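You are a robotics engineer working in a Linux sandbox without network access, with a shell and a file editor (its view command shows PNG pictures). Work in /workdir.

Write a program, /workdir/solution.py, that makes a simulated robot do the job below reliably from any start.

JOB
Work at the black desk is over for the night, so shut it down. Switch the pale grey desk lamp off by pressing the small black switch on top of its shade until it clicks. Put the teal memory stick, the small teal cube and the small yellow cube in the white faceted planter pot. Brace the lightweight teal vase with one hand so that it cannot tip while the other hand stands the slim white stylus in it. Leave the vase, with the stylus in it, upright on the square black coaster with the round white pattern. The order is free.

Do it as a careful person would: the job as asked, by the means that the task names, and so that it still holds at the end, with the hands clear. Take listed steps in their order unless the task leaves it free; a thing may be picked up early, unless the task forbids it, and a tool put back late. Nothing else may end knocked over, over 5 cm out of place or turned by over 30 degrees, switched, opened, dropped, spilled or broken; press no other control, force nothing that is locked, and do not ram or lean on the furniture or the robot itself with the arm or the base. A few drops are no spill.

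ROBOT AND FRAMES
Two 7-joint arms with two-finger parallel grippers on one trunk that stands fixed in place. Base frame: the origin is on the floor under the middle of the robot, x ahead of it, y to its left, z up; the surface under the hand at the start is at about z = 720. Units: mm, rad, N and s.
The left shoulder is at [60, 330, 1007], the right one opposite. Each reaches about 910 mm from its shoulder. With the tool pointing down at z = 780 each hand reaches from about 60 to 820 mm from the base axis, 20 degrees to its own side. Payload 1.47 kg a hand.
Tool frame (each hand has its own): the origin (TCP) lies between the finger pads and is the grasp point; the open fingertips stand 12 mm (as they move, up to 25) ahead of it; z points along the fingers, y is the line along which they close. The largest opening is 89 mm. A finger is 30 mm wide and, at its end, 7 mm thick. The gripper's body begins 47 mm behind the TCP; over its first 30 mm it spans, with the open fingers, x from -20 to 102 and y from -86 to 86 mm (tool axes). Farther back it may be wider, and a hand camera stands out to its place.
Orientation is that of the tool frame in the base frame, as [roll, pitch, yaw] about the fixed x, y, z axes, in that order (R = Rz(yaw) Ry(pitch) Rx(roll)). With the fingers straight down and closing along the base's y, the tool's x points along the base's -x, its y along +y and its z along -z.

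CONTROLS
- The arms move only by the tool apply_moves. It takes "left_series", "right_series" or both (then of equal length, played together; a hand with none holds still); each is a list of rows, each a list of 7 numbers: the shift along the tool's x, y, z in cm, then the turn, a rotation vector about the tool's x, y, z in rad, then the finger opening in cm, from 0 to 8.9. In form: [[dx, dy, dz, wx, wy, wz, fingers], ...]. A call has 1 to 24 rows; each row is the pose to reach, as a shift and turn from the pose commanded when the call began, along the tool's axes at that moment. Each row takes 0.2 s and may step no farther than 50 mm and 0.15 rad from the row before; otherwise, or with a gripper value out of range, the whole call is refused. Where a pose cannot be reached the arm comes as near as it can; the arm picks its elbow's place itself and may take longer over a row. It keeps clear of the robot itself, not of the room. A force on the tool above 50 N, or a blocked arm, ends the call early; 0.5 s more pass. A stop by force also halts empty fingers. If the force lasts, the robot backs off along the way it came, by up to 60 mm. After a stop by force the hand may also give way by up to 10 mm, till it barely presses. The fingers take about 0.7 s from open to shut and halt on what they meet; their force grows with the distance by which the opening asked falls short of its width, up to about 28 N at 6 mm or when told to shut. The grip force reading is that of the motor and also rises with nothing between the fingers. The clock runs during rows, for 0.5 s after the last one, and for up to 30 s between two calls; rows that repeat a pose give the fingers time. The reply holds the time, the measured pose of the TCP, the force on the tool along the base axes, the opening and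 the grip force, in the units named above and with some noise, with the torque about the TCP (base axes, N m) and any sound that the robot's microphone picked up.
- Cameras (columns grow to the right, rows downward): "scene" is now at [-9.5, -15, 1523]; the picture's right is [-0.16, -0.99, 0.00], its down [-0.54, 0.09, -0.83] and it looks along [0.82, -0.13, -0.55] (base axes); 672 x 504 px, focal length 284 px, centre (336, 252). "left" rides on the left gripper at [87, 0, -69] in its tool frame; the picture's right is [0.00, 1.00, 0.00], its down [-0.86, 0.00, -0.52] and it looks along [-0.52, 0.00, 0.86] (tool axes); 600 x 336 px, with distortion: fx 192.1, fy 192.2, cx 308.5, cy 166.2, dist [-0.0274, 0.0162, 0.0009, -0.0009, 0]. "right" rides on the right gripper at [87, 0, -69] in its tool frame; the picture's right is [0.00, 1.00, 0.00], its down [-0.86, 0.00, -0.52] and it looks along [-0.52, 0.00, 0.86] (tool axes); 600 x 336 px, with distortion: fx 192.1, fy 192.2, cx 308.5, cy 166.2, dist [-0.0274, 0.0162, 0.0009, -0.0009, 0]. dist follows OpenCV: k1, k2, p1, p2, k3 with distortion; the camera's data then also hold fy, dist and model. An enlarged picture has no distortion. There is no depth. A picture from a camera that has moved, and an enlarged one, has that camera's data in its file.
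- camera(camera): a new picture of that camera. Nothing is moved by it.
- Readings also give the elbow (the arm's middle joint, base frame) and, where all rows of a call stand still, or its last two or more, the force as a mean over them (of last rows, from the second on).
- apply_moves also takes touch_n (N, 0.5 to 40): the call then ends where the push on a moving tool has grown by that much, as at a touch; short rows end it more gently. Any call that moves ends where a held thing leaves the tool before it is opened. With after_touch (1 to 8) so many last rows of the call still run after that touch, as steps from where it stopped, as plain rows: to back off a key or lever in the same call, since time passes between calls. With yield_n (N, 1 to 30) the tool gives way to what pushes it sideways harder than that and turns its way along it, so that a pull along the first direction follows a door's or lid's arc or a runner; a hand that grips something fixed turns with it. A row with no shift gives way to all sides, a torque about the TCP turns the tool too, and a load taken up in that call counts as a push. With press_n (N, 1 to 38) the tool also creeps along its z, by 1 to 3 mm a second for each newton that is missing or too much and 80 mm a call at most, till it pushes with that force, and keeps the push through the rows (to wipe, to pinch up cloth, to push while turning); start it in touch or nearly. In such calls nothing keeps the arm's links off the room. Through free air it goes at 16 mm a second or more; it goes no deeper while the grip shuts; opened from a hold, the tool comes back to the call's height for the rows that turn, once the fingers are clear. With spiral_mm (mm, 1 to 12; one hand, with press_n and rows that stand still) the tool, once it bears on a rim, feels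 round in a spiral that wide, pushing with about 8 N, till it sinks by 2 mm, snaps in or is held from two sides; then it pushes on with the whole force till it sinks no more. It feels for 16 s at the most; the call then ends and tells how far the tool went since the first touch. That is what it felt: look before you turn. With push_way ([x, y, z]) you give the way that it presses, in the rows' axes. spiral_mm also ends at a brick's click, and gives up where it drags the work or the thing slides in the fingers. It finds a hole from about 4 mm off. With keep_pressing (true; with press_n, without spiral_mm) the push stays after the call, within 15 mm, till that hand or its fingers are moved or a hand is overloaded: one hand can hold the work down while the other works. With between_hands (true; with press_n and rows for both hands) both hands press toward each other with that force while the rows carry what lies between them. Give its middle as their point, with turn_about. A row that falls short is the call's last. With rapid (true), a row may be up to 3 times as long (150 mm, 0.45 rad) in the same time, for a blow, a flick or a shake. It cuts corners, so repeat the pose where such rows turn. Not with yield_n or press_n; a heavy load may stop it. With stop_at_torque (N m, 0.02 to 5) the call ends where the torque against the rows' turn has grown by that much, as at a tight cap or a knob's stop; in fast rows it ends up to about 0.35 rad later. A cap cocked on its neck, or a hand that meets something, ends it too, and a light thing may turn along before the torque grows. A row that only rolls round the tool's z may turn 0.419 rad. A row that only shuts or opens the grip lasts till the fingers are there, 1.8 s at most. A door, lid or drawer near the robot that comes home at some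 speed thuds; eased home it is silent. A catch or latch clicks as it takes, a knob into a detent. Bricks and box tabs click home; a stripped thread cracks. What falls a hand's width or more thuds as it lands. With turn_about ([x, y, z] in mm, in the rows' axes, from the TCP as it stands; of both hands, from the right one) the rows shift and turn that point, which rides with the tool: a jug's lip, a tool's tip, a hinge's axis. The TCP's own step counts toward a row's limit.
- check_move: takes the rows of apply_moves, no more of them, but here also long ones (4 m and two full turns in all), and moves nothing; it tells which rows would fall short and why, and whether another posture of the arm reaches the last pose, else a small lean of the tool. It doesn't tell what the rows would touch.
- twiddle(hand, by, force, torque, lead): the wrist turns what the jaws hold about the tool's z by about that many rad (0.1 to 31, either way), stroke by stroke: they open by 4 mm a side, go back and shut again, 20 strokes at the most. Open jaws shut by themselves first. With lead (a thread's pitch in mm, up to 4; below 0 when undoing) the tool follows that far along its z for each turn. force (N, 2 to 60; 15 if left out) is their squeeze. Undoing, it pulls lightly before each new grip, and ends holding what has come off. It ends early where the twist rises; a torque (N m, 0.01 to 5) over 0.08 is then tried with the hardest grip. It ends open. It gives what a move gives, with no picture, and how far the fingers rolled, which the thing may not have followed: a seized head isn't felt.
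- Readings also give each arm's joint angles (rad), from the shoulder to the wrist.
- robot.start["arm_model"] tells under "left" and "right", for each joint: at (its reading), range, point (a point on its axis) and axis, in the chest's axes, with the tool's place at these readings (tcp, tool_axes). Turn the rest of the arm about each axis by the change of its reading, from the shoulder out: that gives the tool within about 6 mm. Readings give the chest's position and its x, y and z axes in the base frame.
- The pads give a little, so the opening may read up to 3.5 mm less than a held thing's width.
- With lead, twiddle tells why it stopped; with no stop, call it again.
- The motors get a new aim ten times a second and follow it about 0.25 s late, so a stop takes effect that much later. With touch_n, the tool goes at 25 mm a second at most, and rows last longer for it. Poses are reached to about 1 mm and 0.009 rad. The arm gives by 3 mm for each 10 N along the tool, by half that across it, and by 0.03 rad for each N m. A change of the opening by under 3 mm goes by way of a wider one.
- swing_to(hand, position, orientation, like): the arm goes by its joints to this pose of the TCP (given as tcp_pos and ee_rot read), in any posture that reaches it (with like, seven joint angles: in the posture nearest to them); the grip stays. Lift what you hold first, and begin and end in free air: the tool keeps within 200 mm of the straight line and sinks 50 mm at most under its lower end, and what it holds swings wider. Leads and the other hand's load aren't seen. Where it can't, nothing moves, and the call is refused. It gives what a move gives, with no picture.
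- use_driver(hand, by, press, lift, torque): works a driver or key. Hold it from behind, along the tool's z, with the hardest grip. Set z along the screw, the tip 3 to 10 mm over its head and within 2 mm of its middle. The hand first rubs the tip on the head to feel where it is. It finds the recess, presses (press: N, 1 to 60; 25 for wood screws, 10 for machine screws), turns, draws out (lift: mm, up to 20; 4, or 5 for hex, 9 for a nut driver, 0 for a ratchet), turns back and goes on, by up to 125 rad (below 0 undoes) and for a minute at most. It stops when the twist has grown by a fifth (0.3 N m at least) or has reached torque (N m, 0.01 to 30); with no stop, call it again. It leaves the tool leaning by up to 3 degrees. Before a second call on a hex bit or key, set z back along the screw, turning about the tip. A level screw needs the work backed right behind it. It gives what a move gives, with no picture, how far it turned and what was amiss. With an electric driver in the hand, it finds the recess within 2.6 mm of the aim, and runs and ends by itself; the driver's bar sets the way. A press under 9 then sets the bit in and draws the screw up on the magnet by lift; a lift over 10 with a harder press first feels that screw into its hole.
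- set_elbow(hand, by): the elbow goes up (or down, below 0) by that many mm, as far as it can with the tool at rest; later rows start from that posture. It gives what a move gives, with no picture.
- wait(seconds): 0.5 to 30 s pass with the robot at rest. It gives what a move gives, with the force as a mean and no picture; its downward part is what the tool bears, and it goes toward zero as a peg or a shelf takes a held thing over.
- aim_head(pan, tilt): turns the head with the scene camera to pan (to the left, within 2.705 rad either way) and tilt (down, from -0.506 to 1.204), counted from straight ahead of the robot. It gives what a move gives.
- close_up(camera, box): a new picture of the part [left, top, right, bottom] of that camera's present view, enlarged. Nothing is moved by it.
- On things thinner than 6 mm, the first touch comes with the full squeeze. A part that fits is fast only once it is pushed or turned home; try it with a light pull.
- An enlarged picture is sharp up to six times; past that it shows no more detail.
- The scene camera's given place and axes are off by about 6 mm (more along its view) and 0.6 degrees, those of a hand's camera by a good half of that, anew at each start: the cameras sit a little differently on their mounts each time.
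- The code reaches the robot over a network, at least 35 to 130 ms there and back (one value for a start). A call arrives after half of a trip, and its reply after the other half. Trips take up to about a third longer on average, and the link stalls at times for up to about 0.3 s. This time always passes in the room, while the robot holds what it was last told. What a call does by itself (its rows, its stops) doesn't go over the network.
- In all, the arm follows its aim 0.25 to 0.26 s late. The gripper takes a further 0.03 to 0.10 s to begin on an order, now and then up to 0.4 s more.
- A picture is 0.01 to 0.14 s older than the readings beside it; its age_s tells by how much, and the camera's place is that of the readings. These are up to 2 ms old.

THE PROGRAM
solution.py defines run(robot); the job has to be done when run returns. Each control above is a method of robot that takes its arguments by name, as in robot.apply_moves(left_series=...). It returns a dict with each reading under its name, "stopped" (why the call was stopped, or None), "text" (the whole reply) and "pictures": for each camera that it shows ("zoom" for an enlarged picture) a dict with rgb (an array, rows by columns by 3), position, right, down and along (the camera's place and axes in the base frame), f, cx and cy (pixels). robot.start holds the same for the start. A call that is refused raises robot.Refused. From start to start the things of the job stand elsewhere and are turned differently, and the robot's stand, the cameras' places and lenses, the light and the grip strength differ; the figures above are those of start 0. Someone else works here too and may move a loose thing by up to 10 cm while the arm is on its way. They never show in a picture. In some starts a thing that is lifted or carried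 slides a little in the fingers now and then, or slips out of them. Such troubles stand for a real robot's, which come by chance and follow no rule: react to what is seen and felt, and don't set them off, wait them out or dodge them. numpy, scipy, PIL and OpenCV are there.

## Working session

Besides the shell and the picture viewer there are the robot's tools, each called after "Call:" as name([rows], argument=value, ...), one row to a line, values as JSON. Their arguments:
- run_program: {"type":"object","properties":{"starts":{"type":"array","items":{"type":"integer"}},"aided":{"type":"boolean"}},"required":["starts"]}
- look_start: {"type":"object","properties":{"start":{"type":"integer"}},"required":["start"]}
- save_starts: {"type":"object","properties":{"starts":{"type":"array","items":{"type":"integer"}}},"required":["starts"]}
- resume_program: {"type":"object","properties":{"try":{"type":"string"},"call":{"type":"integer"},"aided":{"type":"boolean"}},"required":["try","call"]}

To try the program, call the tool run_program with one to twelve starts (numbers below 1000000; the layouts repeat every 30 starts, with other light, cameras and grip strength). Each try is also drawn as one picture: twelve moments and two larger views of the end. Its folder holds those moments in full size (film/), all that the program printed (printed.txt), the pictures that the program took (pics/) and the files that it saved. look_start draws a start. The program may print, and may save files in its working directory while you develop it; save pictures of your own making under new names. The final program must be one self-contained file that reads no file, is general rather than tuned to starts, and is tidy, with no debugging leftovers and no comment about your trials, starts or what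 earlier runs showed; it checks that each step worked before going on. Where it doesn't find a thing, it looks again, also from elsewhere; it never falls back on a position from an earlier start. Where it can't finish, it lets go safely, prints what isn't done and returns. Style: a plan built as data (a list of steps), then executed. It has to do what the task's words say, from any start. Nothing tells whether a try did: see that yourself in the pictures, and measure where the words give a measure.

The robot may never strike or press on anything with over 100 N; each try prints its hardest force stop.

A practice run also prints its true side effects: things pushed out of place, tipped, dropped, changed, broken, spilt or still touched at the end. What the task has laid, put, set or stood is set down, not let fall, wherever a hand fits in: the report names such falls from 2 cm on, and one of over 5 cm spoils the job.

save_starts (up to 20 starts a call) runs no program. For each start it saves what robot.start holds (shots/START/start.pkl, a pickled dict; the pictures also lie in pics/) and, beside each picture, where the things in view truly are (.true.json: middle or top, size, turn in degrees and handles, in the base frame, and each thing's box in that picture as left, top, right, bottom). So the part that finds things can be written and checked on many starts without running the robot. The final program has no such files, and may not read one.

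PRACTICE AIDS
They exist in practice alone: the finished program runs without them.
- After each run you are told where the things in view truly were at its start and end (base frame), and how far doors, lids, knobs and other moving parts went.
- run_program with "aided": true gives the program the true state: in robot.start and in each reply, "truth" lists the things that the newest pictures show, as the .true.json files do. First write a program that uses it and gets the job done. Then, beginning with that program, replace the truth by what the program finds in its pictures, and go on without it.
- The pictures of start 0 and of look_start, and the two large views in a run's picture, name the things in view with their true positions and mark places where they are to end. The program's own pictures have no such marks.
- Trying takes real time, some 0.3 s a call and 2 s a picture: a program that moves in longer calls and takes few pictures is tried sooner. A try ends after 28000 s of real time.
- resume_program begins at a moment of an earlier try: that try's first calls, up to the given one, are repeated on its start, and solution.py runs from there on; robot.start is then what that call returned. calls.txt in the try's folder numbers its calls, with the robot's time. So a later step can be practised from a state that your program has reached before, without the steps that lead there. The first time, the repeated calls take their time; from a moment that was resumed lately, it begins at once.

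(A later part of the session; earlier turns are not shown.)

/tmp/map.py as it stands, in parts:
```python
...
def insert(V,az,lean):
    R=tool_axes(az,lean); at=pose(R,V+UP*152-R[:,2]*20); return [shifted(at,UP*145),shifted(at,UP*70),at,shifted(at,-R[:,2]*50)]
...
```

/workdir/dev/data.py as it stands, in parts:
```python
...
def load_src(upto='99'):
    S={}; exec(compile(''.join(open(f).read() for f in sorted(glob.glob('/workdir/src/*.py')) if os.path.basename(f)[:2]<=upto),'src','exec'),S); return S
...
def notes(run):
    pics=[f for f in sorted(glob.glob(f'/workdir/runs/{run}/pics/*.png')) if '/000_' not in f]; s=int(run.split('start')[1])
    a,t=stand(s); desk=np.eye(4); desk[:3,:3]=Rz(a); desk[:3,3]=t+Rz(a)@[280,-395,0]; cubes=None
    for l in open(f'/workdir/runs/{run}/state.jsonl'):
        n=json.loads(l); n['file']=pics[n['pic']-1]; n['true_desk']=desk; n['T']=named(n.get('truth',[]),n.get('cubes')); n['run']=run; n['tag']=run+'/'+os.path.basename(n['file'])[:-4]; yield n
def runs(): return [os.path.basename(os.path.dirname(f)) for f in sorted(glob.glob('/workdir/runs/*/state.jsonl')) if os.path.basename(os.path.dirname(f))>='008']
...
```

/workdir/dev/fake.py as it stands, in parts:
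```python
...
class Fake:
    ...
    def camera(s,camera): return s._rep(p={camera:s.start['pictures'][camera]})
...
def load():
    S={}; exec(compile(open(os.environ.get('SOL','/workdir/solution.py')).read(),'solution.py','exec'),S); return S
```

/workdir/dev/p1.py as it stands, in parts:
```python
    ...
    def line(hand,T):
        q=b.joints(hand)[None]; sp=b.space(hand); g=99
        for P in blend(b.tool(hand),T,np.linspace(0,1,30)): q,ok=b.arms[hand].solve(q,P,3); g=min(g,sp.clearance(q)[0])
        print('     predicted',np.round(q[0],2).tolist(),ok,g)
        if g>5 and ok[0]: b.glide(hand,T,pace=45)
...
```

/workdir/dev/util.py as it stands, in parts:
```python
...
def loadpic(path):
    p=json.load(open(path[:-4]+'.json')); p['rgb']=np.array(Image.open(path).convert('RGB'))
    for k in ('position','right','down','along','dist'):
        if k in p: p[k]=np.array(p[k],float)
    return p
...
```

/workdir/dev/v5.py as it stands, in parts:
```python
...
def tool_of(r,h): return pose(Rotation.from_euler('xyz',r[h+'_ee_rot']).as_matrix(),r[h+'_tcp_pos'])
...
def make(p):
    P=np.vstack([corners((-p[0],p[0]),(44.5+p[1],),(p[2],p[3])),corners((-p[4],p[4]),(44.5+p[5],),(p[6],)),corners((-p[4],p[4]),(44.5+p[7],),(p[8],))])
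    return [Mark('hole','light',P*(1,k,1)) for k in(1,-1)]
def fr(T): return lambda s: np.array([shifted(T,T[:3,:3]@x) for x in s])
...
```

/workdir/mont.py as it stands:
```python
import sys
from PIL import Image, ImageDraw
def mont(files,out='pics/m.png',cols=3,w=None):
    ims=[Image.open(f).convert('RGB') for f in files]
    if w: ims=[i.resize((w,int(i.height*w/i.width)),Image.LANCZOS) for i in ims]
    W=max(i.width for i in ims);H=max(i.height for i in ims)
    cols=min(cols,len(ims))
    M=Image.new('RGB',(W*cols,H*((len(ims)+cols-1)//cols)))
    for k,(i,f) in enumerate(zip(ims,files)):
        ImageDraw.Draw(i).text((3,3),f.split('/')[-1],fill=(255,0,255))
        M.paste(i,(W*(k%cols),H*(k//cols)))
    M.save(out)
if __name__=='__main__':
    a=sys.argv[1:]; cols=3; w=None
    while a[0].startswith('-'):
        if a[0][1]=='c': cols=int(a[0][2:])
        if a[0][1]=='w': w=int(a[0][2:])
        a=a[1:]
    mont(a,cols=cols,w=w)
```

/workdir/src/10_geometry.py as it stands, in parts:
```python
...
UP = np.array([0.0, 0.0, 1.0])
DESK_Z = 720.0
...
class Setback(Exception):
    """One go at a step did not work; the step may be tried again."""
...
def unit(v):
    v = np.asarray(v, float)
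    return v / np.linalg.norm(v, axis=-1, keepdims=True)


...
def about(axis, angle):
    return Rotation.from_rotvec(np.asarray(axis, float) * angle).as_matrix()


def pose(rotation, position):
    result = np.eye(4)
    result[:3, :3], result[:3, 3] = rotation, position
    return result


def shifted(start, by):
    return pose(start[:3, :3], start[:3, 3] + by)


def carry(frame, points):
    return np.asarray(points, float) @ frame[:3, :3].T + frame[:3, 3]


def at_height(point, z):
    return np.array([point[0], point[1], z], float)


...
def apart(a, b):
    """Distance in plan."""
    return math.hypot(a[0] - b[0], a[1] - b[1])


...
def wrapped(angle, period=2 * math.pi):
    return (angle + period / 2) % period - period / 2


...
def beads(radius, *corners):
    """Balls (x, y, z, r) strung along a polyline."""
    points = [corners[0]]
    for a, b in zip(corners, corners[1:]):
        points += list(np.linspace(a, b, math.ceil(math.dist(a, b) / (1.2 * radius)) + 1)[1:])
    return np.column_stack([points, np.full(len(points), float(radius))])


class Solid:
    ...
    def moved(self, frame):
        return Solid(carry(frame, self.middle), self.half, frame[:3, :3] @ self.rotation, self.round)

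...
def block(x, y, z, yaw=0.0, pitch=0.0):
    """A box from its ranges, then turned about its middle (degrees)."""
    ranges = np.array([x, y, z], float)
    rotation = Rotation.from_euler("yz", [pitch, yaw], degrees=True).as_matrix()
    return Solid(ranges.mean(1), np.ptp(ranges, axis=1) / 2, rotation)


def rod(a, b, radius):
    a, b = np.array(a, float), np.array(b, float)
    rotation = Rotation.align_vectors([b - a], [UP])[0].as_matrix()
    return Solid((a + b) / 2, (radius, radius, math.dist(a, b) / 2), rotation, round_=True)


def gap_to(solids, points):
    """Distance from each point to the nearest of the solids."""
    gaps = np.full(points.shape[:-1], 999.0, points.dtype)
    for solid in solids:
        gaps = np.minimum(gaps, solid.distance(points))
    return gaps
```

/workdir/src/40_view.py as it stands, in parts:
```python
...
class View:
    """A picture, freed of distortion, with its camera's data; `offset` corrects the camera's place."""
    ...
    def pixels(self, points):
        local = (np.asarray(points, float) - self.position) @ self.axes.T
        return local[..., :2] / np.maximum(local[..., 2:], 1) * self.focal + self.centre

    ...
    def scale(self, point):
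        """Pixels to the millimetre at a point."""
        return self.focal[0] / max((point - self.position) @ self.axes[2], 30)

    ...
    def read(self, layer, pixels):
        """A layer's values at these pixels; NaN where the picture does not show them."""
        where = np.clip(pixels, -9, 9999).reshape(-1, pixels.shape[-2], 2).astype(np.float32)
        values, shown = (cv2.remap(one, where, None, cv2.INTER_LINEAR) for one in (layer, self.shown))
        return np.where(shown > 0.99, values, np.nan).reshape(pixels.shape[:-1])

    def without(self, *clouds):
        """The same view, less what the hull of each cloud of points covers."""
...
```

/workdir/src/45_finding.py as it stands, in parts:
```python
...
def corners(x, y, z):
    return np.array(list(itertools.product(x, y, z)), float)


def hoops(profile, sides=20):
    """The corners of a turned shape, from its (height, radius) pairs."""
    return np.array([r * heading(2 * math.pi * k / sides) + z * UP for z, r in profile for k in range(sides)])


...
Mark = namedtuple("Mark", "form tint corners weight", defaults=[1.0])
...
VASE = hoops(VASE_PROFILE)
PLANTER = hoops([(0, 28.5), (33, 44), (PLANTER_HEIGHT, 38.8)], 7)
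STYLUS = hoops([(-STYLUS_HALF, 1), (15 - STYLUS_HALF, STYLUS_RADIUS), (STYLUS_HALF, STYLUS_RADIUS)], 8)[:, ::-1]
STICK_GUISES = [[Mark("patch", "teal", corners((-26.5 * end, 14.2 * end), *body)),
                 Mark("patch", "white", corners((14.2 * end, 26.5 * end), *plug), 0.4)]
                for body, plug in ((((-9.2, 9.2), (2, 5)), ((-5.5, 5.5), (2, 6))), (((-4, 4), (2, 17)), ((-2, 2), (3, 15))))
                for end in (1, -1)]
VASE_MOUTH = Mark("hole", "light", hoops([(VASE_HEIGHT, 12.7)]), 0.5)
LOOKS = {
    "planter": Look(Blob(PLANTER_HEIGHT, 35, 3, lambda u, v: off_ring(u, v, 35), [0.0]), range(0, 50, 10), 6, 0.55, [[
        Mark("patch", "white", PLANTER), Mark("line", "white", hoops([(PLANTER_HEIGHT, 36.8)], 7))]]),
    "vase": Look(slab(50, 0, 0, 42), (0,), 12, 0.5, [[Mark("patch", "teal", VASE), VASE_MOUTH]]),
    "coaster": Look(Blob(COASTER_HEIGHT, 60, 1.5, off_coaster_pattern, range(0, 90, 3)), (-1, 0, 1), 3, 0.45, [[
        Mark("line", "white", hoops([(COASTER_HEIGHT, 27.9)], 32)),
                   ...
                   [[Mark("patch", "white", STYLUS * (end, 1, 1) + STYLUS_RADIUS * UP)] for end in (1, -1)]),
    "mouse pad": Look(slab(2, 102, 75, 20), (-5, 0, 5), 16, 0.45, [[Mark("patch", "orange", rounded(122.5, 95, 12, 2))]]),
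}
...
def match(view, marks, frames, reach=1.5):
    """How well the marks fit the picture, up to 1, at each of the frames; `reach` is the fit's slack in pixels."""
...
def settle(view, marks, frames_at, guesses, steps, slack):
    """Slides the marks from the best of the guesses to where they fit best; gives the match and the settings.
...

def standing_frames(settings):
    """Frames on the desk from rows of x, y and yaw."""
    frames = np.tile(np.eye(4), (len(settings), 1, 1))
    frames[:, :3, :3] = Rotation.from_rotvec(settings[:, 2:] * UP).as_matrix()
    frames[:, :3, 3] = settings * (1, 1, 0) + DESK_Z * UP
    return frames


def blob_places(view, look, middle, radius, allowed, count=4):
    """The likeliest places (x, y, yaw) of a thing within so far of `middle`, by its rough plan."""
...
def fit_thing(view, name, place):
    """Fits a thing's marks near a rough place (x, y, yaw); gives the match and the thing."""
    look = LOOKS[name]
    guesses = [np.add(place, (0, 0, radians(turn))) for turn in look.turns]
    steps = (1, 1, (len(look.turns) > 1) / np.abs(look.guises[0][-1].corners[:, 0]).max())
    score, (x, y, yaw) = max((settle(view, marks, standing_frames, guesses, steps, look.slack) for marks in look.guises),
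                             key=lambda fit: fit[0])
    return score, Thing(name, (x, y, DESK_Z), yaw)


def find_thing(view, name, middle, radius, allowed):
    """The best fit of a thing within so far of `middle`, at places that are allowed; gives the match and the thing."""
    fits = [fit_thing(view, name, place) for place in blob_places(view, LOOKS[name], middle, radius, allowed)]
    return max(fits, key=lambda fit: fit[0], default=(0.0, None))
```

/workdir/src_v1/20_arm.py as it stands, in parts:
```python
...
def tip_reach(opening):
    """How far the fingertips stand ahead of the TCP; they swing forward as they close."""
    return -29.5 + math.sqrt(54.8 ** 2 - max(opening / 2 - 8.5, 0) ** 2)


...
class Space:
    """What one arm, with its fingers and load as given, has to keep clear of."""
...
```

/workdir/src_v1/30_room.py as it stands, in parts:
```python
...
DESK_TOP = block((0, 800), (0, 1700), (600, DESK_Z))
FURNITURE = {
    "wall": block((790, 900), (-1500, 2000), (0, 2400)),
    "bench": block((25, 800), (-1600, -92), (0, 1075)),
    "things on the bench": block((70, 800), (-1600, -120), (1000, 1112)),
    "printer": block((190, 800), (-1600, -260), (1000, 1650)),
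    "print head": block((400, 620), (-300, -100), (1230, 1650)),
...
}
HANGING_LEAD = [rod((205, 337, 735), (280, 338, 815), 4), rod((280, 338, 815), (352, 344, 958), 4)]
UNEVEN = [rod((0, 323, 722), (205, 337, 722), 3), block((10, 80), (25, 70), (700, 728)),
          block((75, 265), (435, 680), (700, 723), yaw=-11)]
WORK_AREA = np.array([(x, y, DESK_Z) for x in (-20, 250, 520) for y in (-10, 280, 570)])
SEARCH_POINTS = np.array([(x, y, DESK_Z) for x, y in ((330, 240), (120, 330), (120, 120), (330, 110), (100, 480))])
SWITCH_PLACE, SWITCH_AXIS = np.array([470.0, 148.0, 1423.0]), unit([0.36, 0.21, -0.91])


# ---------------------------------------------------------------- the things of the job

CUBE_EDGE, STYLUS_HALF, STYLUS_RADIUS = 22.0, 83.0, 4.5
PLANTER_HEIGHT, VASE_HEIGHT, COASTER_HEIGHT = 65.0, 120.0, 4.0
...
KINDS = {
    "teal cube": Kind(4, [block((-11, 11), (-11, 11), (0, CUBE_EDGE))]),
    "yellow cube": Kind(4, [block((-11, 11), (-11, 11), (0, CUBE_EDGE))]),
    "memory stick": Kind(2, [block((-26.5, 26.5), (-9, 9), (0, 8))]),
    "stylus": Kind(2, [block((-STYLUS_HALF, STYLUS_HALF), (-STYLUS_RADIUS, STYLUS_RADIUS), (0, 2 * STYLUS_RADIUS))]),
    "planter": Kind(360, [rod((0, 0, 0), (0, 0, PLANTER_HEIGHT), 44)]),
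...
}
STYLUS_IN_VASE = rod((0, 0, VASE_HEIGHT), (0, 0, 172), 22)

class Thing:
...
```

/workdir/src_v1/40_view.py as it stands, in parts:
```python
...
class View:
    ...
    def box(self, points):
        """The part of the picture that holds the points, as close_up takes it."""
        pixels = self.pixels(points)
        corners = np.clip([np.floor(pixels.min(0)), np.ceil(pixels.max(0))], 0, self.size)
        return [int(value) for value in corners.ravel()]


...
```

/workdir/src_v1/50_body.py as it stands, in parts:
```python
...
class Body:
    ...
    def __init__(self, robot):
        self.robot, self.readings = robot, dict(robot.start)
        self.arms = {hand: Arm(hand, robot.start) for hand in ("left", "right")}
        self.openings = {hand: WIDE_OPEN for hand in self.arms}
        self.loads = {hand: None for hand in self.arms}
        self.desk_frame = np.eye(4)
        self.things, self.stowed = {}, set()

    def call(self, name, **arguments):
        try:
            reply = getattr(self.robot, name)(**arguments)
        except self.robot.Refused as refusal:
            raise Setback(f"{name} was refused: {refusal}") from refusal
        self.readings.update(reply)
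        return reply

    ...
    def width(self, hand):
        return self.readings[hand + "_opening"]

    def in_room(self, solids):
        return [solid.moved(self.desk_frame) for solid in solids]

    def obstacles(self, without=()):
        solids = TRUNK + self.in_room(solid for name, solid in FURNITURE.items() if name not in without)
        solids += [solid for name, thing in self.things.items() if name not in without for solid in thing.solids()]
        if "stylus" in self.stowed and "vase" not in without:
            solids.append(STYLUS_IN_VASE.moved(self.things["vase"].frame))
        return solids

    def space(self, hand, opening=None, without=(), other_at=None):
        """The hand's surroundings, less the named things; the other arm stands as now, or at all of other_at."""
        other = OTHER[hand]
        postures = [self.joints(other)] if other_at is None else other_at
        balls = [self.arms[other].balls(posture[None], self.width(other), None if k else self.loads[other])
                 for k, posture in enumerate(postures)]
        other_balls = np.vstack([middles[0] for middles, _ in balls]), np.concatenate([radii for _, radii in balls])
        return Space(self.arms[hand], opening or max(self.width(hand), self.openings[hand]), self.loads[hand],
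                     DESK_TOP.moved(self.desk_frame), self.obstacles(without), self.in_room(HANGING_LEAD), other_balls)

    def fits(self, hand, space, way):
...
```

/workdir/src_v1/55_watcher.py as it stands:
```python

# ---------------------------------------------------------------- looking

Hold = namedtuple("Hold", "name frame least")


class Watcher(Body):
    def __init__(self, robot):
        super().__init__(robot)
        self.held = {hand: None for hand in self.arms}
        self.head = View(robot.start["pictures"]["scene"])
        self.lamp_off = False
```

View /workdir/pics/m.png

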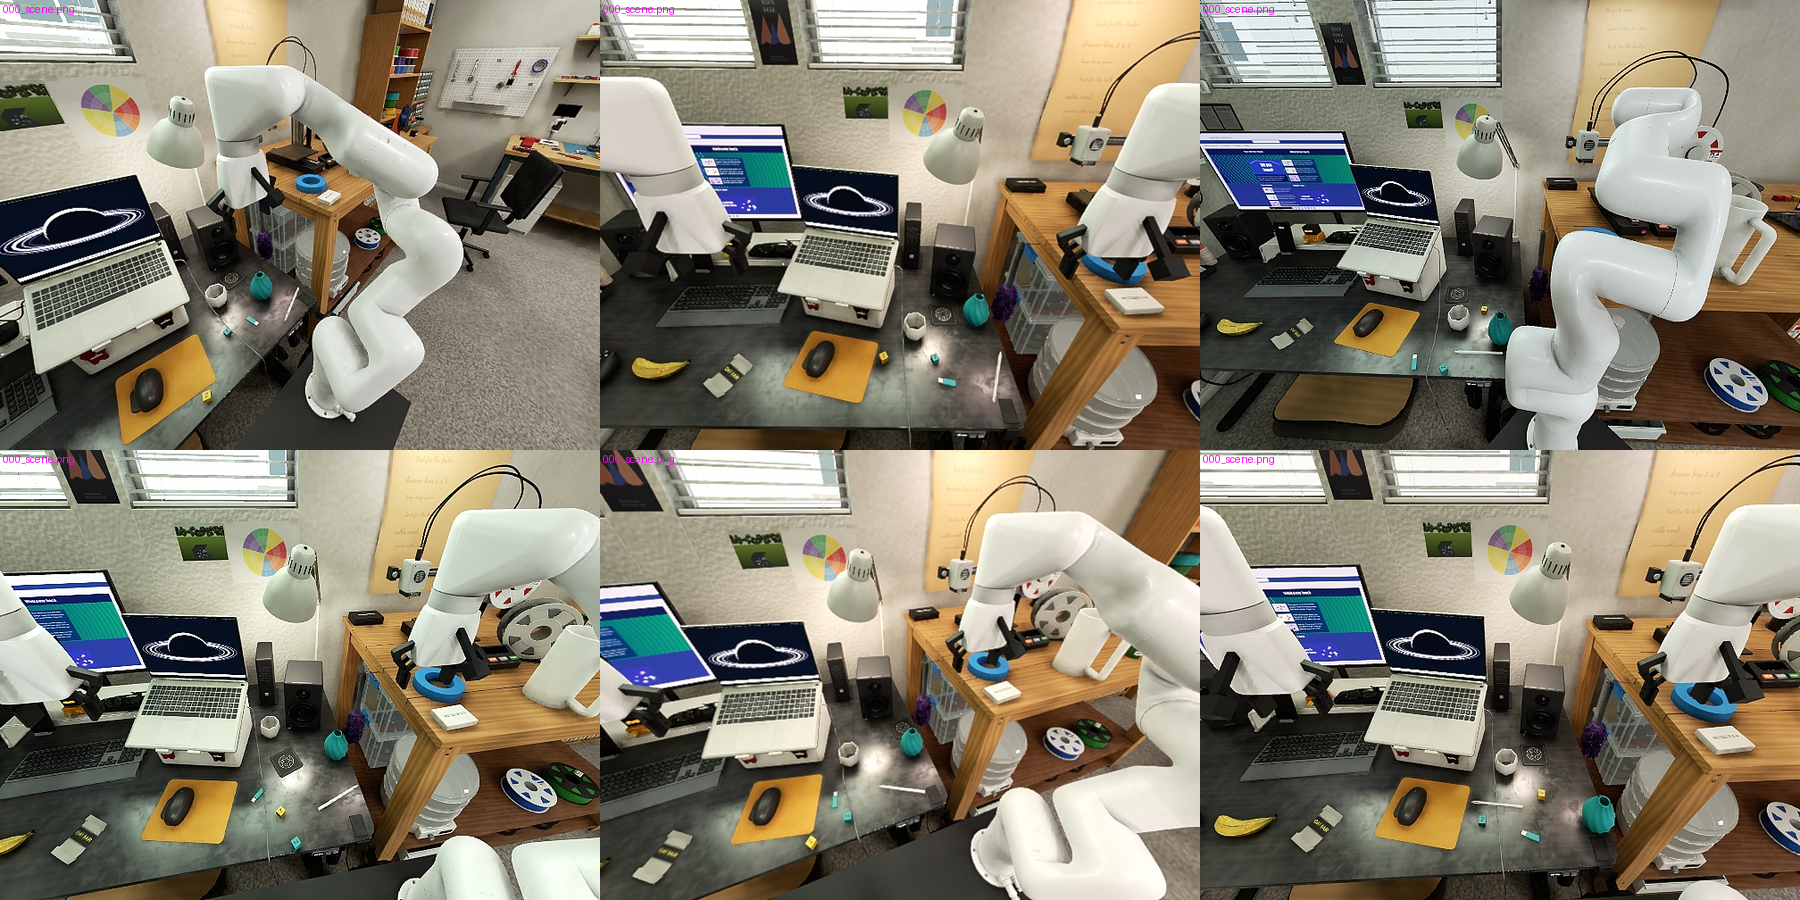

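```bash
cd /workdir && cat > dev/w2.py <<'E'
from v5 import *
p=[14.4,0,6.6,-23.8,14.8,7,14,8.6,-24.8]
for run in runs():
    if run.startswith('009'): continue
    items=[]
    for n in notes(run):
        if run=='010_start31' and n['time']>178: break
        if n['what'][:2]!=['spot','right'] or n['what'][2] in('coaster','vase'): continue
        name=n['what'][2]; t=n['T'][name]; v=View(loadpic(n['file'])); T=tool_of(n,'right')
        sc,th=find_thing(v,name,np.array(t['centre']),30,lambda p:np.ones(len(p),bool))
        per={'planter':2*np.pi/7,'memory stick':2*np.pi,'stylus':2*np.pi}.get(name,np.pi/2)
        F=Thing(name,at_height(t['centre'],720),th.yaw).frame
        if name=='planter':
            ys=np.radians(np.arange(0,52,2)); 
            best=max((settle(v,LOOKS[name].guises[0],lambda s:np.array([shifted(Thing(name,F[:3,3],x[3]).frame,T[:3,:3]@x[:3]) for x in s]),[(0,0,z,y) for y in ys],(1,1,1,.03),4) for z in(-6,0,6)),key=lambda f:f[0]); items.append((name,best[0],best[1][:3]))
        else:
            best=max((settle(v,g,lambda s:np.array([shifted(F,T[:3,:3]@x) for x in s]),[(0,0,z) for z in(-6,0,6)],(1,1,1),4) for g in LOOKS[name].guises),key=lambda f:f[0]); items.append((name,*best))
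    print(run,' '.join(f'{a[:4]}{b:.2f}{c.round(1).tolist()}' for a,b,c in items))
    print('   median',np.median([c for a,b,c in items],0).round(1),'planter',np.median([c for a,b,c in items if a=='planter'],0).round(1))
    for h in('right','left'):
        pic=loadpic(f'/workdir/runs/{run}/pics/000_{h}.png'); v=View(pic)
        st=pickle.load(open(f"/workdir/shots/{int(run.split('start')[1])%30}/start.pkl",'rb')); R=tool_of(st,h)[:3,:3]
        s,o=max((settle(v,make(p),fr(pose(R,v.position-R@(87,0,-69))),[np.array([-.52,0,.86])*d],(1,1,1),5) for d in(-9,-3,3,9)),key=lambda f:f[0]); print('   fingers',h,round(s,2),o.round(1))
E
cd dev && python3 -W ignore w2.py; cd ..; python3 mont.py -c3 shots/{13,0,5}/pics/000_right.png shots/{13,0,5}/pics/000_left.png
```

```text
008_start0 teal0.98[2.5, -2.8, -0.8] plan0.96[0.8, -3.2, 0.2] yell0.79[2.2, -2.8, -2.8] plan0.96[1.0, -3.0, 0.5] memo0.98[-1.0, -2.2, 3.5] plan0.88[1.0, -2.8, 0.0] styl1.00[0.8, -2.8, 1.2]
   median [ 1.  -2.8  0.2] planter [ 1.  -3.   0.2]
   fingers right 0.72 [ 3.4 -2.8 -4.9]
   fingers left 0.48 [ 3.9 -0.6 -0.2]
010_start31 teal0.94[1.2, 3.2, -6.2] plan0.91[-1.2, 3.8, 0.2] yell0.81[1.2, 3.0, -5.2] plan0.74[-1.8, 3.0, 0.5] memo0.94[-3.2, 4.2, 2.0] memo0.91[-4.8, 4.0, 5.8] memo0.89[-3.2, 3.5, 3.8] styl0.94[0.5, 3.2, 2.5]
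   median [-1.5  3.4  1.2] planter [-1.5  3.4  0.4]
   fingers right 0.7 [ 0.6  3.1 -3.4]
   fingers left 0.55 [-0.9 -2.5 -5.1]
010_start47 teal0.96[5.8, -2.8, -10.0] plan0.85[3.8, -2.8, -6.5] yell0.77[5.0, -2.2, -11.2] plan0.89[2.8, -1.5, -6.5] memo0.98[3.0, -2.5, -4.2] memo0.97[2.5, -2.2, -6.2] plan0.79[4.8, -1.8, -7.2] styl1.00[-0.8, -2.5, -2.8]
   median [ 3.4 -2.4 -6.5] planter [ 3.8 -1.8 -6.5]
   fingers right 0.64 [ 4.7 -2.  -5.5]
   fingers left 0.4 [-8.1  7.3  0.6]
010_start59 teal0.96[2.5, 1.5, -5.8] plan0.90[1.0, 1.2, -1.8] yell0.82[1.8, 1.5, -6.0] plan0.87[0.0, 1.5, -2.0] memo0.91[-0.5, 1.8, -1.5] plan0.78[0.5, 1.5, -2.2] styl1.00[-1.2, 1.2, -1.2]
   median [ 0.5  1.5 -2. ] planter [ 0.5  1.5 -2. ]
   fingers right 0.69 [ 2.5  0.9 -6. ]
   fingers left 0.63 [ 2.7 -3.4  4.5]
```

View /workdir/pics/m.png

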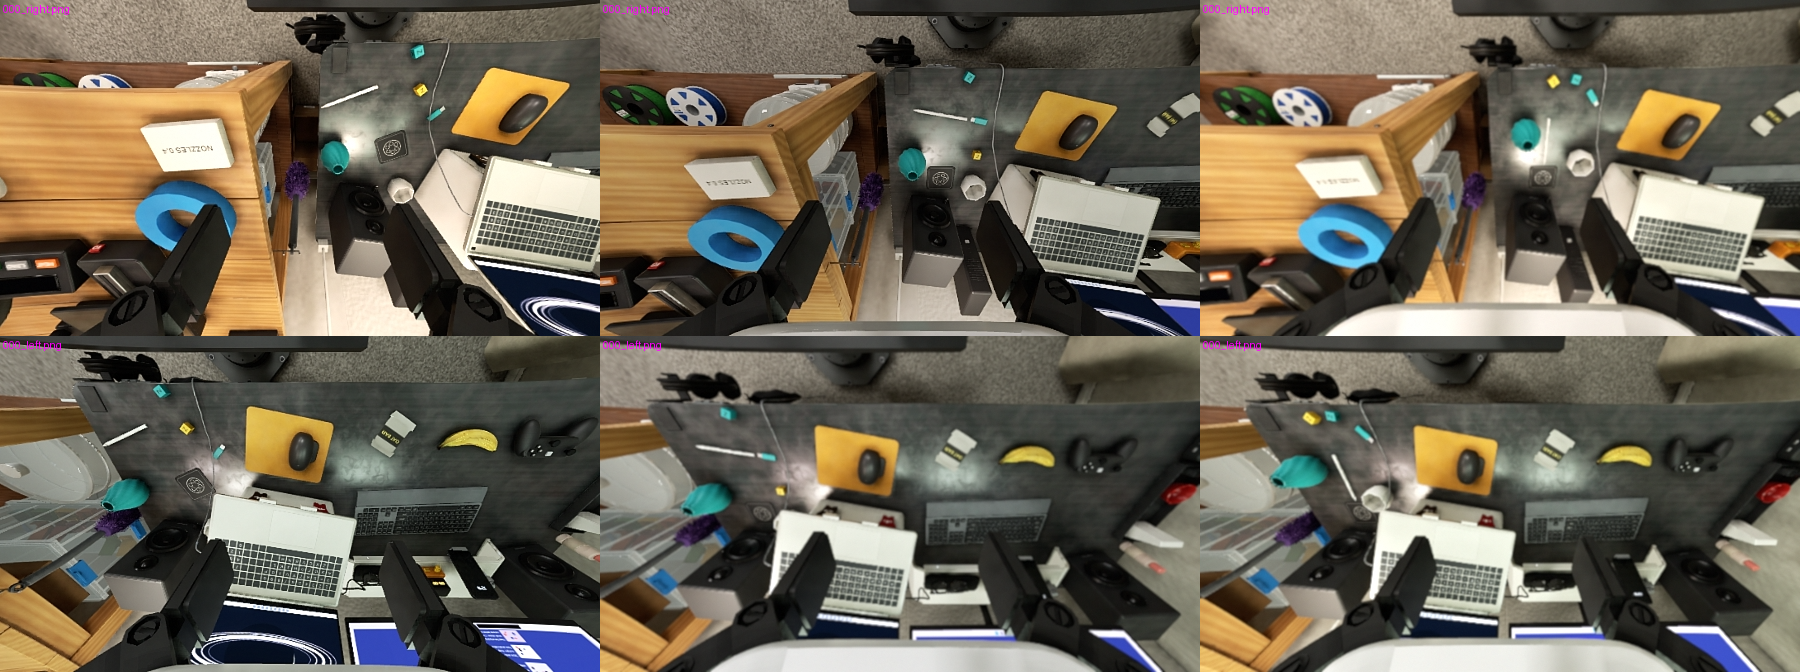

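```bash
cd /workdir && python3 - <<'E'
import sys; sys.path.insert(0,'dev')
from data import *
S=load_src('45'); globals().update(S); ims=[]
for r in runs():
    N=[n for n in notes(r) if n['what'][0]=='glow']
    if not N: continue
    a,b=[View(loadpic(n['file'])) for n in N]; D=N[0]['true_desk']
    Y,Z=np.meshgrid(np.arange(600,-300,-3),np.arange(1600,900,-3)); P=carry(D,np.stack([Y*0+795,Y,Z],-1))
    A,B=[v.read(cv2.GaussianBlur(v.rgb.mean(2),(0,0),2),v.pixels(P)) for v in(a,b)]
    print(r,np.nanmedian(B/A)); 
    im=np.vstack([np.nan_to_num(A),np.nan_to_num(B),np.nan_to_num((B/A-.6)*500)]).clip(0,255).astype(np.uint8); im[::33,::33]=255; ims.append(im)
Image.fromarray(np.hstack(ims)).save('pics/m.png')
E
```

```text
008_start0 1.051123
010_start31 0.9644407
010_start47 1.0004592
010_start59 0.9827531
```

View /workdir/pics/m.png

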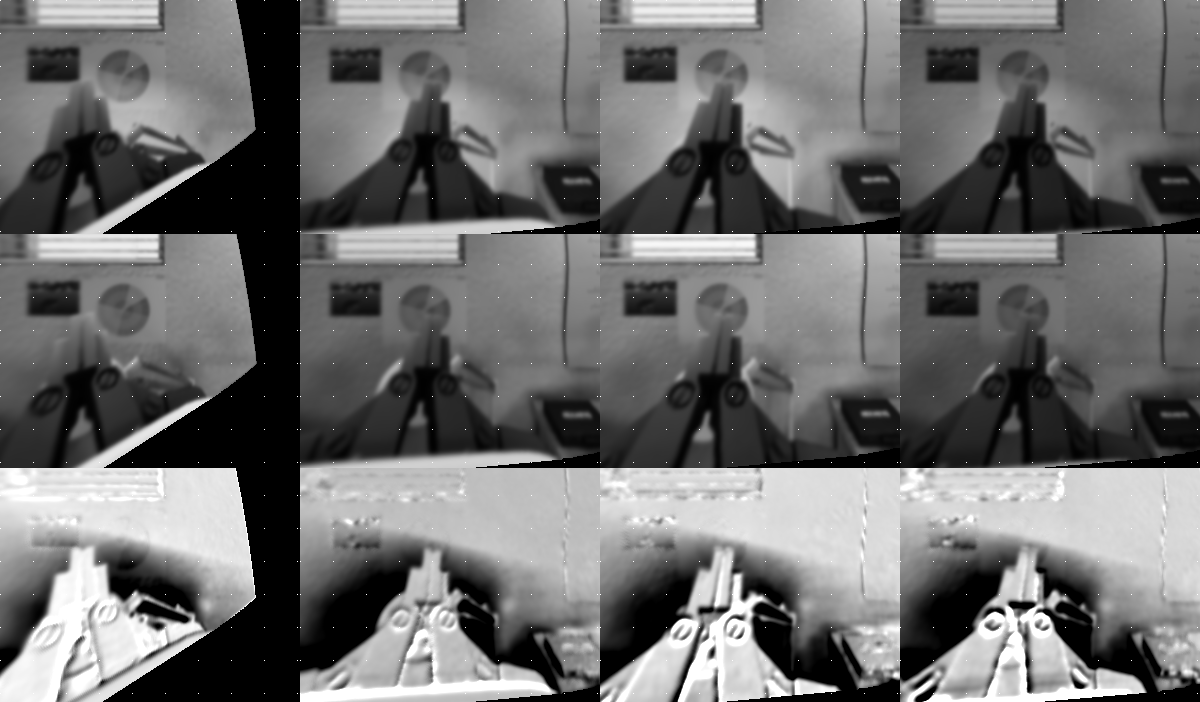

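```bash
cd /workdir && python3 - <<'E'
def sub(p,*pairs):
    s=open(p).read()
    for a,b in zip(pairs[::2],pairs[1::2]):
        assert s.count(a)==1,(p,a,s.count(a)); s=s.replace(a,b)
    open(p,'w').write(s)
sub('src/30_room.py',
'''HANGING_LEAD = [rod((205, 337, 735), (280, 338, 815), 4), rod((280, 338, 815), (352, 344, 958), 4)]
UNEVEN = [rod((0, 323, 722), (205, 337, 722), 3), block((10, 80), (25, 70), (700, 728)),
          block((75, 265), (435, 680), (700, 723), yaw=-11)]
WORK_AREA = np.array([(x, y, DESK_Z) for x in (-20, 250, 520) for y in (-10, 280, 570)])
''','''UNEVEN = [block((10, 80), (25, 70), (700, 728)), block((76, 266), (435, 680), (700, 723), yaw=-11)]
# The laptop's lead lies across the desk and then rises to the laptop; its true course is traced in the pictures.
LEAD_RADIUS = 2.0
LEAD = beads(8, (0, 323, 722), (160, 335, 722), (205, 337, 735), (280, 338, 815), (352, 344, 958))[:, :3]
PAD_PLACE, PAD_YAW = np.array([171.0, 557.0, DESK_Z]), radians(-101.2)
WORK_AREA = np.array([(x, y, DESK_Z) for x in (-20, 260, 540) for y in (-10, 300, 610)])
''',
'''unit([0.36, 0.21, -0.91])
''','''unit([0.36, 0.21, -0.91])
LAMPLIT_WALL, UNLIT_WALL = (np.array([(795, y, z) for y in range(-30, 400, 10) for z in range(low, low + 120, 10)])
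                            for low in (1150, 1380))
''')
sub('src/45_finding.py',
'''12, 0.5, [[Mark("patch", "teal", VASE)''','''12, 0.5, [[Mark("patch", "teal", VASE)''',
'''(-5, 0, 5), 16, 0.45,''','''(-5, 0, 5), 16, 0.7,''',
'''STYLUS = hoops([(-STYLUS_HALF, 1), (15 - STYLUS_HALF, STYLUS_RADIUS), (STYLUS_HALF, STYLUS_RADIUS)], 8)[:, ::-1]
''','''STYLUS = hoops([(-STYLUS_HALF, 1), (15 - STYLUS_HALF, STYLUS_RADIUS), (STYLUS_HALF, STYLUS_RADIUS)], 8)[:, ::-1]
# The pointed and the blunt end of the stylus, each from its tip along z.
STYLUS_ENDS = [[Mark("patch", "white", hoops([(0, tip), (taper, STYLUS_RADIUS), (45, STYLUS_RADIUS)], 8))]
               for tip, taper in ((1, 15), (3.5, 1.5))]
SWITCH_MARKS = [Mark("hole", "light", corners((-4.5, 4.5), (-4.5, 4.5), (0, 4)) @ rod(0 * UP, SWITCH_AXIS, 1).rotation.T)]
OPEN_FINGER = np.vstack([corners((-14.6, 14.6), (y,), z) for y, z in ((44.5, (9, -21.4)), (51.5, (16.4,)), (53.1, (-22.4,)))])
FINGER_MARKS = [Mark("hole", "light", OPEN_FINGER * (1, side, 1)) for side in (1, -1)]
''',
'''def standing_frames(settings):
    """Frames on the desk from rows of x, y and yaw."""
    frames = np.tile(np.eye(4), (len(settings), 1, 1))
    frames[:, :3, :3] = Rotation.from_rotvec(settings[:, 2:] * UP).as_matrix()
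    frames[:, :3, 3] = settings * (1, 1, 0) + DESK_Z * UP
    return frames
''','''def best_fit(fits):
    return max(fits, key=lambda fit: fit[0], default=(0.0, None))


def frames_of(turns, places):
    """A frame for each row of rotation vectors and of places."""
    frames = np.tile(np.eye(4), (len(places), 1, 1))
    frames[:, :3, :3], frames[:, :3, 3] = Rotation.from_rotvec(turns).as_matrix(), places
    return frames


def standing_frames(settings):
    """Frames on the desk from rows of x, y, yaw and seeming size, which takes up a camera's error along its view."""
    frames = frames_of(settings[:, 2:3] * UP, settings[:, :3] * (1, 1, 0) + DESK_Z * UP)
    frames[:, :3, :3] *= np.clip(settings[:, 3], 0.93, 1.07)[:, None, None]
    return frames
''',
'''    guesses = [np.add(place, (0, 0, radians(turn))) for turn in look.turns]
    steps = (1, 1, (len(look.turns) > 1) / np.abs(look.guises[0][-1].corners[:, 0]).max())
    score, (x, y, yaw) = max((settle(view, marks, standing_frames, guesses, steps, look.slack) for marks in look.guises),
                             key=lambda fit: fit[0])
''','''    guesses = [(*place[:2], place[2] + radians(turn), 1.0) for turn in look.turns]
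    steps = (1, 1, (len(look.turns) > 1) / np.abs(look.guises[0][-1].corners[:, 0]).max(), 0.012 * (name in BULKY))
    score, (x, y, yaw, _) = best_fit(settle(view, marks, standing_frames, guesses, steps, look.slack) for marks in look.guises)
''',
'''    fits = [fit_thing(view, name, place) for place in blob_places(view, LOOKS[name], middle, radius, allowed)]
    return max(fits, key=lambda fit: fit[0], default=(0.0, None))
''','''    return best_fit(fit_thing(view, name, place) for place in blob_places(view, LOOKS[name], middle, radius, allowed))


def trace_lead(view, lead, across, slack, up_to=math.inf):
    """The lead's points, moved sideways to the smooth course on which the picture shows a thin pale line.

    Points higher than `up_to` are not looked for and only follow the others."""
    shifts = np.arange(-slack, slack + 1.0)
    points = lead[:, None] + shifts[:, None] * across
    pixels, layer = view.pixels(points), view.tint("white")
    side = unit(view.pixels(points + across) - pixels) * max(4.5 * view.scale(lead[len(lead) // 4]), 3)
    ridge = view.read(layer, pixels) - np.maximum(view.read(layer, pixels - side), view.read(layer, pixels + side))
    costs = 0.002 * np.abs(shifts) - np.nan_to_num(np.tanh(np.maximum(ridge, 0))) * (lead[:, 2:] < up_to)
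    total, origins = costs[-1] + np.abs(shifts) / 10, []
    for row in costs[-2::-1]:
        choices = total + 0.025 * (shifts[:, None] - shifts) ** 2
        origins.append(choices.argmin(1))
        total = row + choices.min(1)
    course = [total.argmin()]
    for origin in origins[::-1]:
        course.append(origin[course[-1]])
    return points[np.arange(len(lead)), course]
''')
sub('src/30_room.py','''STYLUS_IN_VASE =''','''TALL = ("vase", "planter")
BULKY = (*TALL, "coaster")
STYLUS_IN_VASE =''')
open('src/55_watcher.py','w').write('''

# ---------------------------------------------------------------- looking

Hold = namedtuple("Hold", "name frame least")
STRAY = 130.0


def silhouette(name, foot, with_stylus=False):
    """Clouds of points whose hulls cover a tall thing in any picture."""
    clouds = [(VASE if name == "vase" else hoops([(0, 30), (33, 44), (PLANTER_HEIGHT, 39)])) * 1.05 + foot]
    return clouds + [hoops([(VASE_HEIGHT, 13), (170, 26)]) + foot] * with_stylus


class Watcher(Body):
    """What the robot learns from its cameras."""

    def __init__(self, robot):
        super().__init__(robot)
        self.held = {hand: None for hand in self.arms}
        self.head = View(robot.start["pictures"]["scene"])
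        self.camera_errors = {camera: np.zeros(3) for camera in ("scene", "left", "right")}
        self.lamp_off = False

    def look(self, hand):
        picture = self.call("camera", camera=hand)["pictures"][hand]
        return View(picture, self.tool(hand)[:3, :3] @ self.camera_errors[hand])

    def look_closely(self, points):
        """An enlarged picture of these points from the head's camera."""
        picture = self.call("close_up", camera="scene", box=self.head.box(points))["pictures"]["zoom"]
        return View(picture, self.camera_errors["scene"])

    def turn_head(self, pan, tilt):
        self.call("aim_head", pan=float(pan), tilt=float(tilt))
        self.head = View(self.call("camera", camera="scene")["pictures"]["scene"])

    def calibrate(self, hand, view):
        """Learns how far the hand's camera is off from where the wide open fingers are in its picture."""
        tool = self.tool(hand)
        frames = lambda shifts: tool @ frames_of(0 * shifts, shifts)
        along = view.axes[2] @ tool[:3, :3]
        score, shift = best_fit(settle(view, FINGER_MARKS, frames, [depth * along], (1, 1, 1), 5) for depth in (-9, -3, 3, 9))
        if score > 0.55:
            self.camera_errors[hand] -= shift
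            view.position -= tool[:3, :3] @ shift

    # ---- the desk and the lamp

    def place_desk(self, view, middle, radius):
        """Sets the desk's frame by the orange mouse pad; tells whether the picture shows that."""
        score, pad = find_thing(view, "mouse pad", middle, radius, lambda points: points[:, 0] > -200)
        if score < LOOKS["mouse pad"].least:
            return False
        turn = about(UP, wrapped(pad.yaw - PAD_YAW, math.pi))
        self.move_desk(pose(turn, pad.foot - turn @ PAD_PLACE))
        return True

    def move_desk(self, frame):
        self.desk_frame, self.lead = frame, carry(frame, LEAD)

    def find_desk(self):
        """Finds the desk, looking round if need be, and leaves the head aimed at the work."""
        pans = [0.0, -0.7, 0.7]
        while not self.place_desk(self.head, (450, 0), 650):
            if not pans:
                raise Setback("the desk is not to be seen")
            self.turn_head(pans.pop(0), 0.75)
        sight = carry(self.desk_frame, WORK_AREA).mean(0) - self.head.position
        self.turn_head(math.atan2(sight[1], sight[0]), math.atan2(-sight[2], math.hypot(*sight[:2])))
        pad = carry(self.desk_frame, PAD_PLACE)
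        self.place_desk(self.look_closely(pad + hoops([(0, 200)])), pad, 50)

    def align_desk(self, switch):
        """Corrects the desk's frame and the head's camera by where the hand's camera has found the switch."""
        shift = at_height(switch - carry(self.desk_frame, SWITCH_PLACE), 0)
        self.move_desk(shifted(self.desk_frame, shift))
        self.camera_errors["scene"] += shift

    def sight_switch(self, view):
        """The sight line to the lamp's switch in a list, which is empty if the picture does not show it."""
        guess = carry(self.desk_frame, SWITCH_PLACE)
        plane = np.linalg.svd([guess - view.position])[2][1:]
        frames = lambda shifts: np.array([pose(self.desk_frame[:3, :3], place) for place in guess + shifts @ plane])
        guesses = np.mgrid[-30:31:2, -30:31:2].reshape(2, -1).T
        score, shift = settle(view, SWITCH_MARKS, frames, [guesses[match(view, SWITCH_MARKS, frames(guesses), 2).argmax()]],
                              (1, 1), 2)
        return [(view.position, unit(guess + shift @ plane - view.position))] * bool(score > 0.7)

    def lamp_glow(self):
        """How bright the wall behind the lamp is, against the wall higher up."""
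        view = self.look("right")
        lit, unlit = (np.nanmean(view.read(view.rgb.mean(2), view.pixels(carry(self.desk_frame, wall))))
                      for wall in (LAMPLIT_WALL, UNLIT_WALL))
        return lit / unlit

    # ---- the things on the desk

    def in_sight(self, view, points):
        """Which of the points lie over the desk, with no furniture between them and the camera."""
        lines = points[:, None] + np.linspace(0, 0.9, 40)[:, None] * (view.position - points)[:, None]
        on_desk = carry(np.linalg.inv(self.desk_frame), points)[:, :2].min(1) > -10
        return on_desk & (gap_to(self.in_room(FURNITURE.values()), lines).min(1) > -15)

    def less_tall_things(self, view, but=None):
        """The view without what the vase and the planter cover, and so without what is in them."""
        return view.without(*(cloud for name in TALL if name != but and name in self.things for cloud in
                              silhouette(name, self.things[name].foot, name == "vase" and "stylus" in self.stowed)))

    def seek(self, view, name, middle, radius, avoid=()):
        """Looks for one thing in a picture, not at the places to avoid; gives the match and the thing, or None."""
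        def allowed(points):
            return self.in_sight(view, points) & [all(apart(point, other) > 18 for other in avoid) for point in points]

        view = view if name == "vase" else self.less_tall_things(view, but=name)
        score, thing = find_thing(view, name, middle, radius, allowed)
        if name == "coaster" and score < LOOKS[name].least and "vase" in self.things:
            score, thing = find_thing(view, name, self.things["vase"].foot, 75, allowed)
            score += 0.2
        return score, thing if score >= LOOKS[name].least else None

    def take_in(self, view, names, middle, radius):
        """Notes where the picture shows the named things, and gives the names of those that it shows."""
        scores = {}
        for name in (name for name in (*BULKY, "stylus", "yellow cube", "teal cube", "memory stick") if name in names):
            scores[name], thing = self.seek(view, name, middle, radius)
            if thing:
                self.things[name] = thing
            else:
                del scores[name]
        teal = sorted({"teal cube", "memory stick"} & set(scores), key=scores.get)
        if len(teal) == 2 and apart(*(self.things[name].foot for name in teal)) < 18:
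            _, self.things[teal[0]] = self.seek(view, teal[0], middle, radius, [self.things[teal[1]].foot])
            if not self.things[teal[0]]:
                del self.things[teal[0]], scores[teal[0]]
        self.stowed -= set(scores)
        return set(scores)

    def survey(self):
        """Finds everything on the desk afresh with the head's camera."""
        area = carry(self.desk_frame, WORK_AREA)
        view = self.look_closely(np.vstack([area, area + UP * VASE_HEIGHT]))
        self.things = {}
        self.take_in(view, KINDS, area.mean(0), 310)
        self.lead = trace_lead(self.less_tall_things(view), carry(self.desk_frame, LEAD), self.desk_frame[:3, 1], 70)

    def scan(self, hand, names):
        self.take_in(self.look(hand), names, self.tool(hand)[:3, 3], 260)

    def spot(self, hand, name):
        """Finds a thing again from near by, and notes what else is plainly no longer where it was."""
        view = self.look(hand)
        for other in (other for other in TALL if other != name and other in self.things):
            score, thing = self.seek(view, other, self.things[other].foot, STRAY)
            if score > 0.7 and apart(thing.foot, self.things[other].foot) > 12:
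                self.things[other] = thing
        _, thing = self.seek(view, name, self.things[name].foot, STRAY)
        if not thing:
            raise Setback(f"the {name} is not where it was")
        self.things[name] = thing
        if name not in BULKY:
            self.lead = trace_lead(self.less_tall_things(view), self.lead, self.desk_frame[:3, 1], 25, DESK_Z + 12)
        return thing

    def seen_in_planter(self, name):
        """Whether the right hand's camera sees the thing's tint in the planter's mouth."""
        view, foot = self.look("right"), self.things["planter"].foot
        inside = foot + hoops(itertools.product((30, 55), range(2, 28, 2)), 24)
        tint = view.read(view.tint(LOOKS[name].guises[0][0].tint), view.pixels(inside))
        rim = view.read(view.tint(LOOKS[name].guises[0][0].tint), view.pixels(foot + hoops([(PLANTER_HEIGHT, 32)])))
        return np.mean(tint > np.nanmedian(rim) + 0.8) > 0.12

    # ---- the stylus at the vase

    def sight_mouth(self, view):
        """Where the middle of the vase's mouth is."""
        guesses = [(*self.things["vase"].foot[:2] + shift, 0, 1) for shift in np.mgrid[-12:13:4, -12:13:4].reshape(2, -1).T]
        score, (x, y, _, _) = settle(view, [VASE_MOUTH], standing_frames, guesses, (1, 1, 0, 0.02), 3)
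        return at_height((x, y) if score > 0.4 else self.things["vase"].foot, DESK_Z + VASE_HEIGHT)

    def sight_stylus(self, tip, down):
        """The vase's mouth, and the held stylus's tip and direction in the right tool's frame, by the left camera."""
        view, tool = self.look("left"), self.tool("right")
        grip = tip - down * ((tip - tip_reach(2 * STYLUS_RADIUS) * UP) @ down)

        def frames(settings):
            """From rows of the stylus's tilt in the fingers, its length below them, and a shift across them."""
            turns = Rotation.from_rotvec(settings[:, :1] * (0, 1, 0))
            upright = Rotation.from_matrix(rod(down, 0 * down, 1).rotation)
            return tool @ frames_of((turns * upright).as_rotvec(), grip + turns.apply(down) * settings[:, 1:2]
                                    + turns.apply(np.cross(down, (0, 1, 0))) * settings[:, 2:])

        guesses = list(itertools.product(np.arange(-0.4, 0.41, 0.02), math.dist(tip, grip) + np.arange(-15, 21, 5), [0]))
        score, settings = best_fit(settle(view, marks, frames, guesses, (0.007, 1, 1), 3) for marks in STYLUS_ENDS)
        if score > 0.45:
            end = np.linalg.inv(tool) @ frames(settings[None])[0]
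            tip, down = end[:3, 3], -end[:3, 2]
        return self.sight_mouth(view), tip, down

    def seen_in_vase(self, hand):
        """Whether the hand's camera sees the end of the stylus stand out of the vase's mouth."""
        view, foot = self.look(hand), self.things["vase"].foot

        def frames(settings):
            """From rows of where the stylus passes the mouth and how it leans."""
            leans = unit(np.column_stack([np.clip(settings[:, 2:], -0.35, 0.35), np.ones(len(settings))]))
            mouths = foot + np.column_stack([np.clip(settings[:, :2], -14, 14), np.full(len(settings), VASE_HEIGHT)])
            return frames_of(np.cross(UP, leans), mouths + 45 * leans) @ np.diag([1, -1, -1, 1])

        guesses = list(itertools.product(*[range(-12, 13, 4)] * 2, *[(-0.25, -0.12, 0, 0.12, 0.25)] * 2))
        return settle(view, STYLUS_ENDS[1], frames, guesses, (1, 1, 0.03, 0.03), 3)[0] > 0.45
''')
sub('src/50_body.py','''        self.desk_frame = np.eye(4)
''','''        self.desk_frame, self.lead, self.lead_give = np.eye(4), LEAD, 20.0
''','''        return Space(self.arms[hand], opening or max(self.width(hand), self.openings[hand]), self.loads[hand],
                     DESK_TOP.moved(self.desk_frame), self.obstacles(without), self.in_room(HANGING_LEAD), other_balls)
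''','''        hanging = self.lead[self.lead[:, 2] > DESK_Z + 14][::4]
        return Space(self.arms[hand], opening or max(self.width(hand), self.openings[hand]), self.loads[hand],
                     DESK_TOP.moved(self.desk_frame), self.obstacles(without), other_balls,
                     [rod(a, b, 2 * LEAD_RADIUS) for a, b in zip(hanging[::2], [*hanging[2::2], self.lead[-1]])],
                     self.lead_give)
''')
E
python3 - <<'E'
import sys; sys.path.insert(0,'/workdir/dev')
from data import *
S=load_src('55'); L=S['LEAD']; print(len(L)); h=L[L[:,2]>734]; print(len(h),h[::4].round())
E
```

```text
52
30 [[205. 337. 735.]
 [230. 337. 762.]
 [255. 338. 788.]
 [280. 338. 815.]
 [297. 339. 849.]
 [314. 341. 882.]
 [331. 342. 916.]
 [348. 344. 950.]]
```

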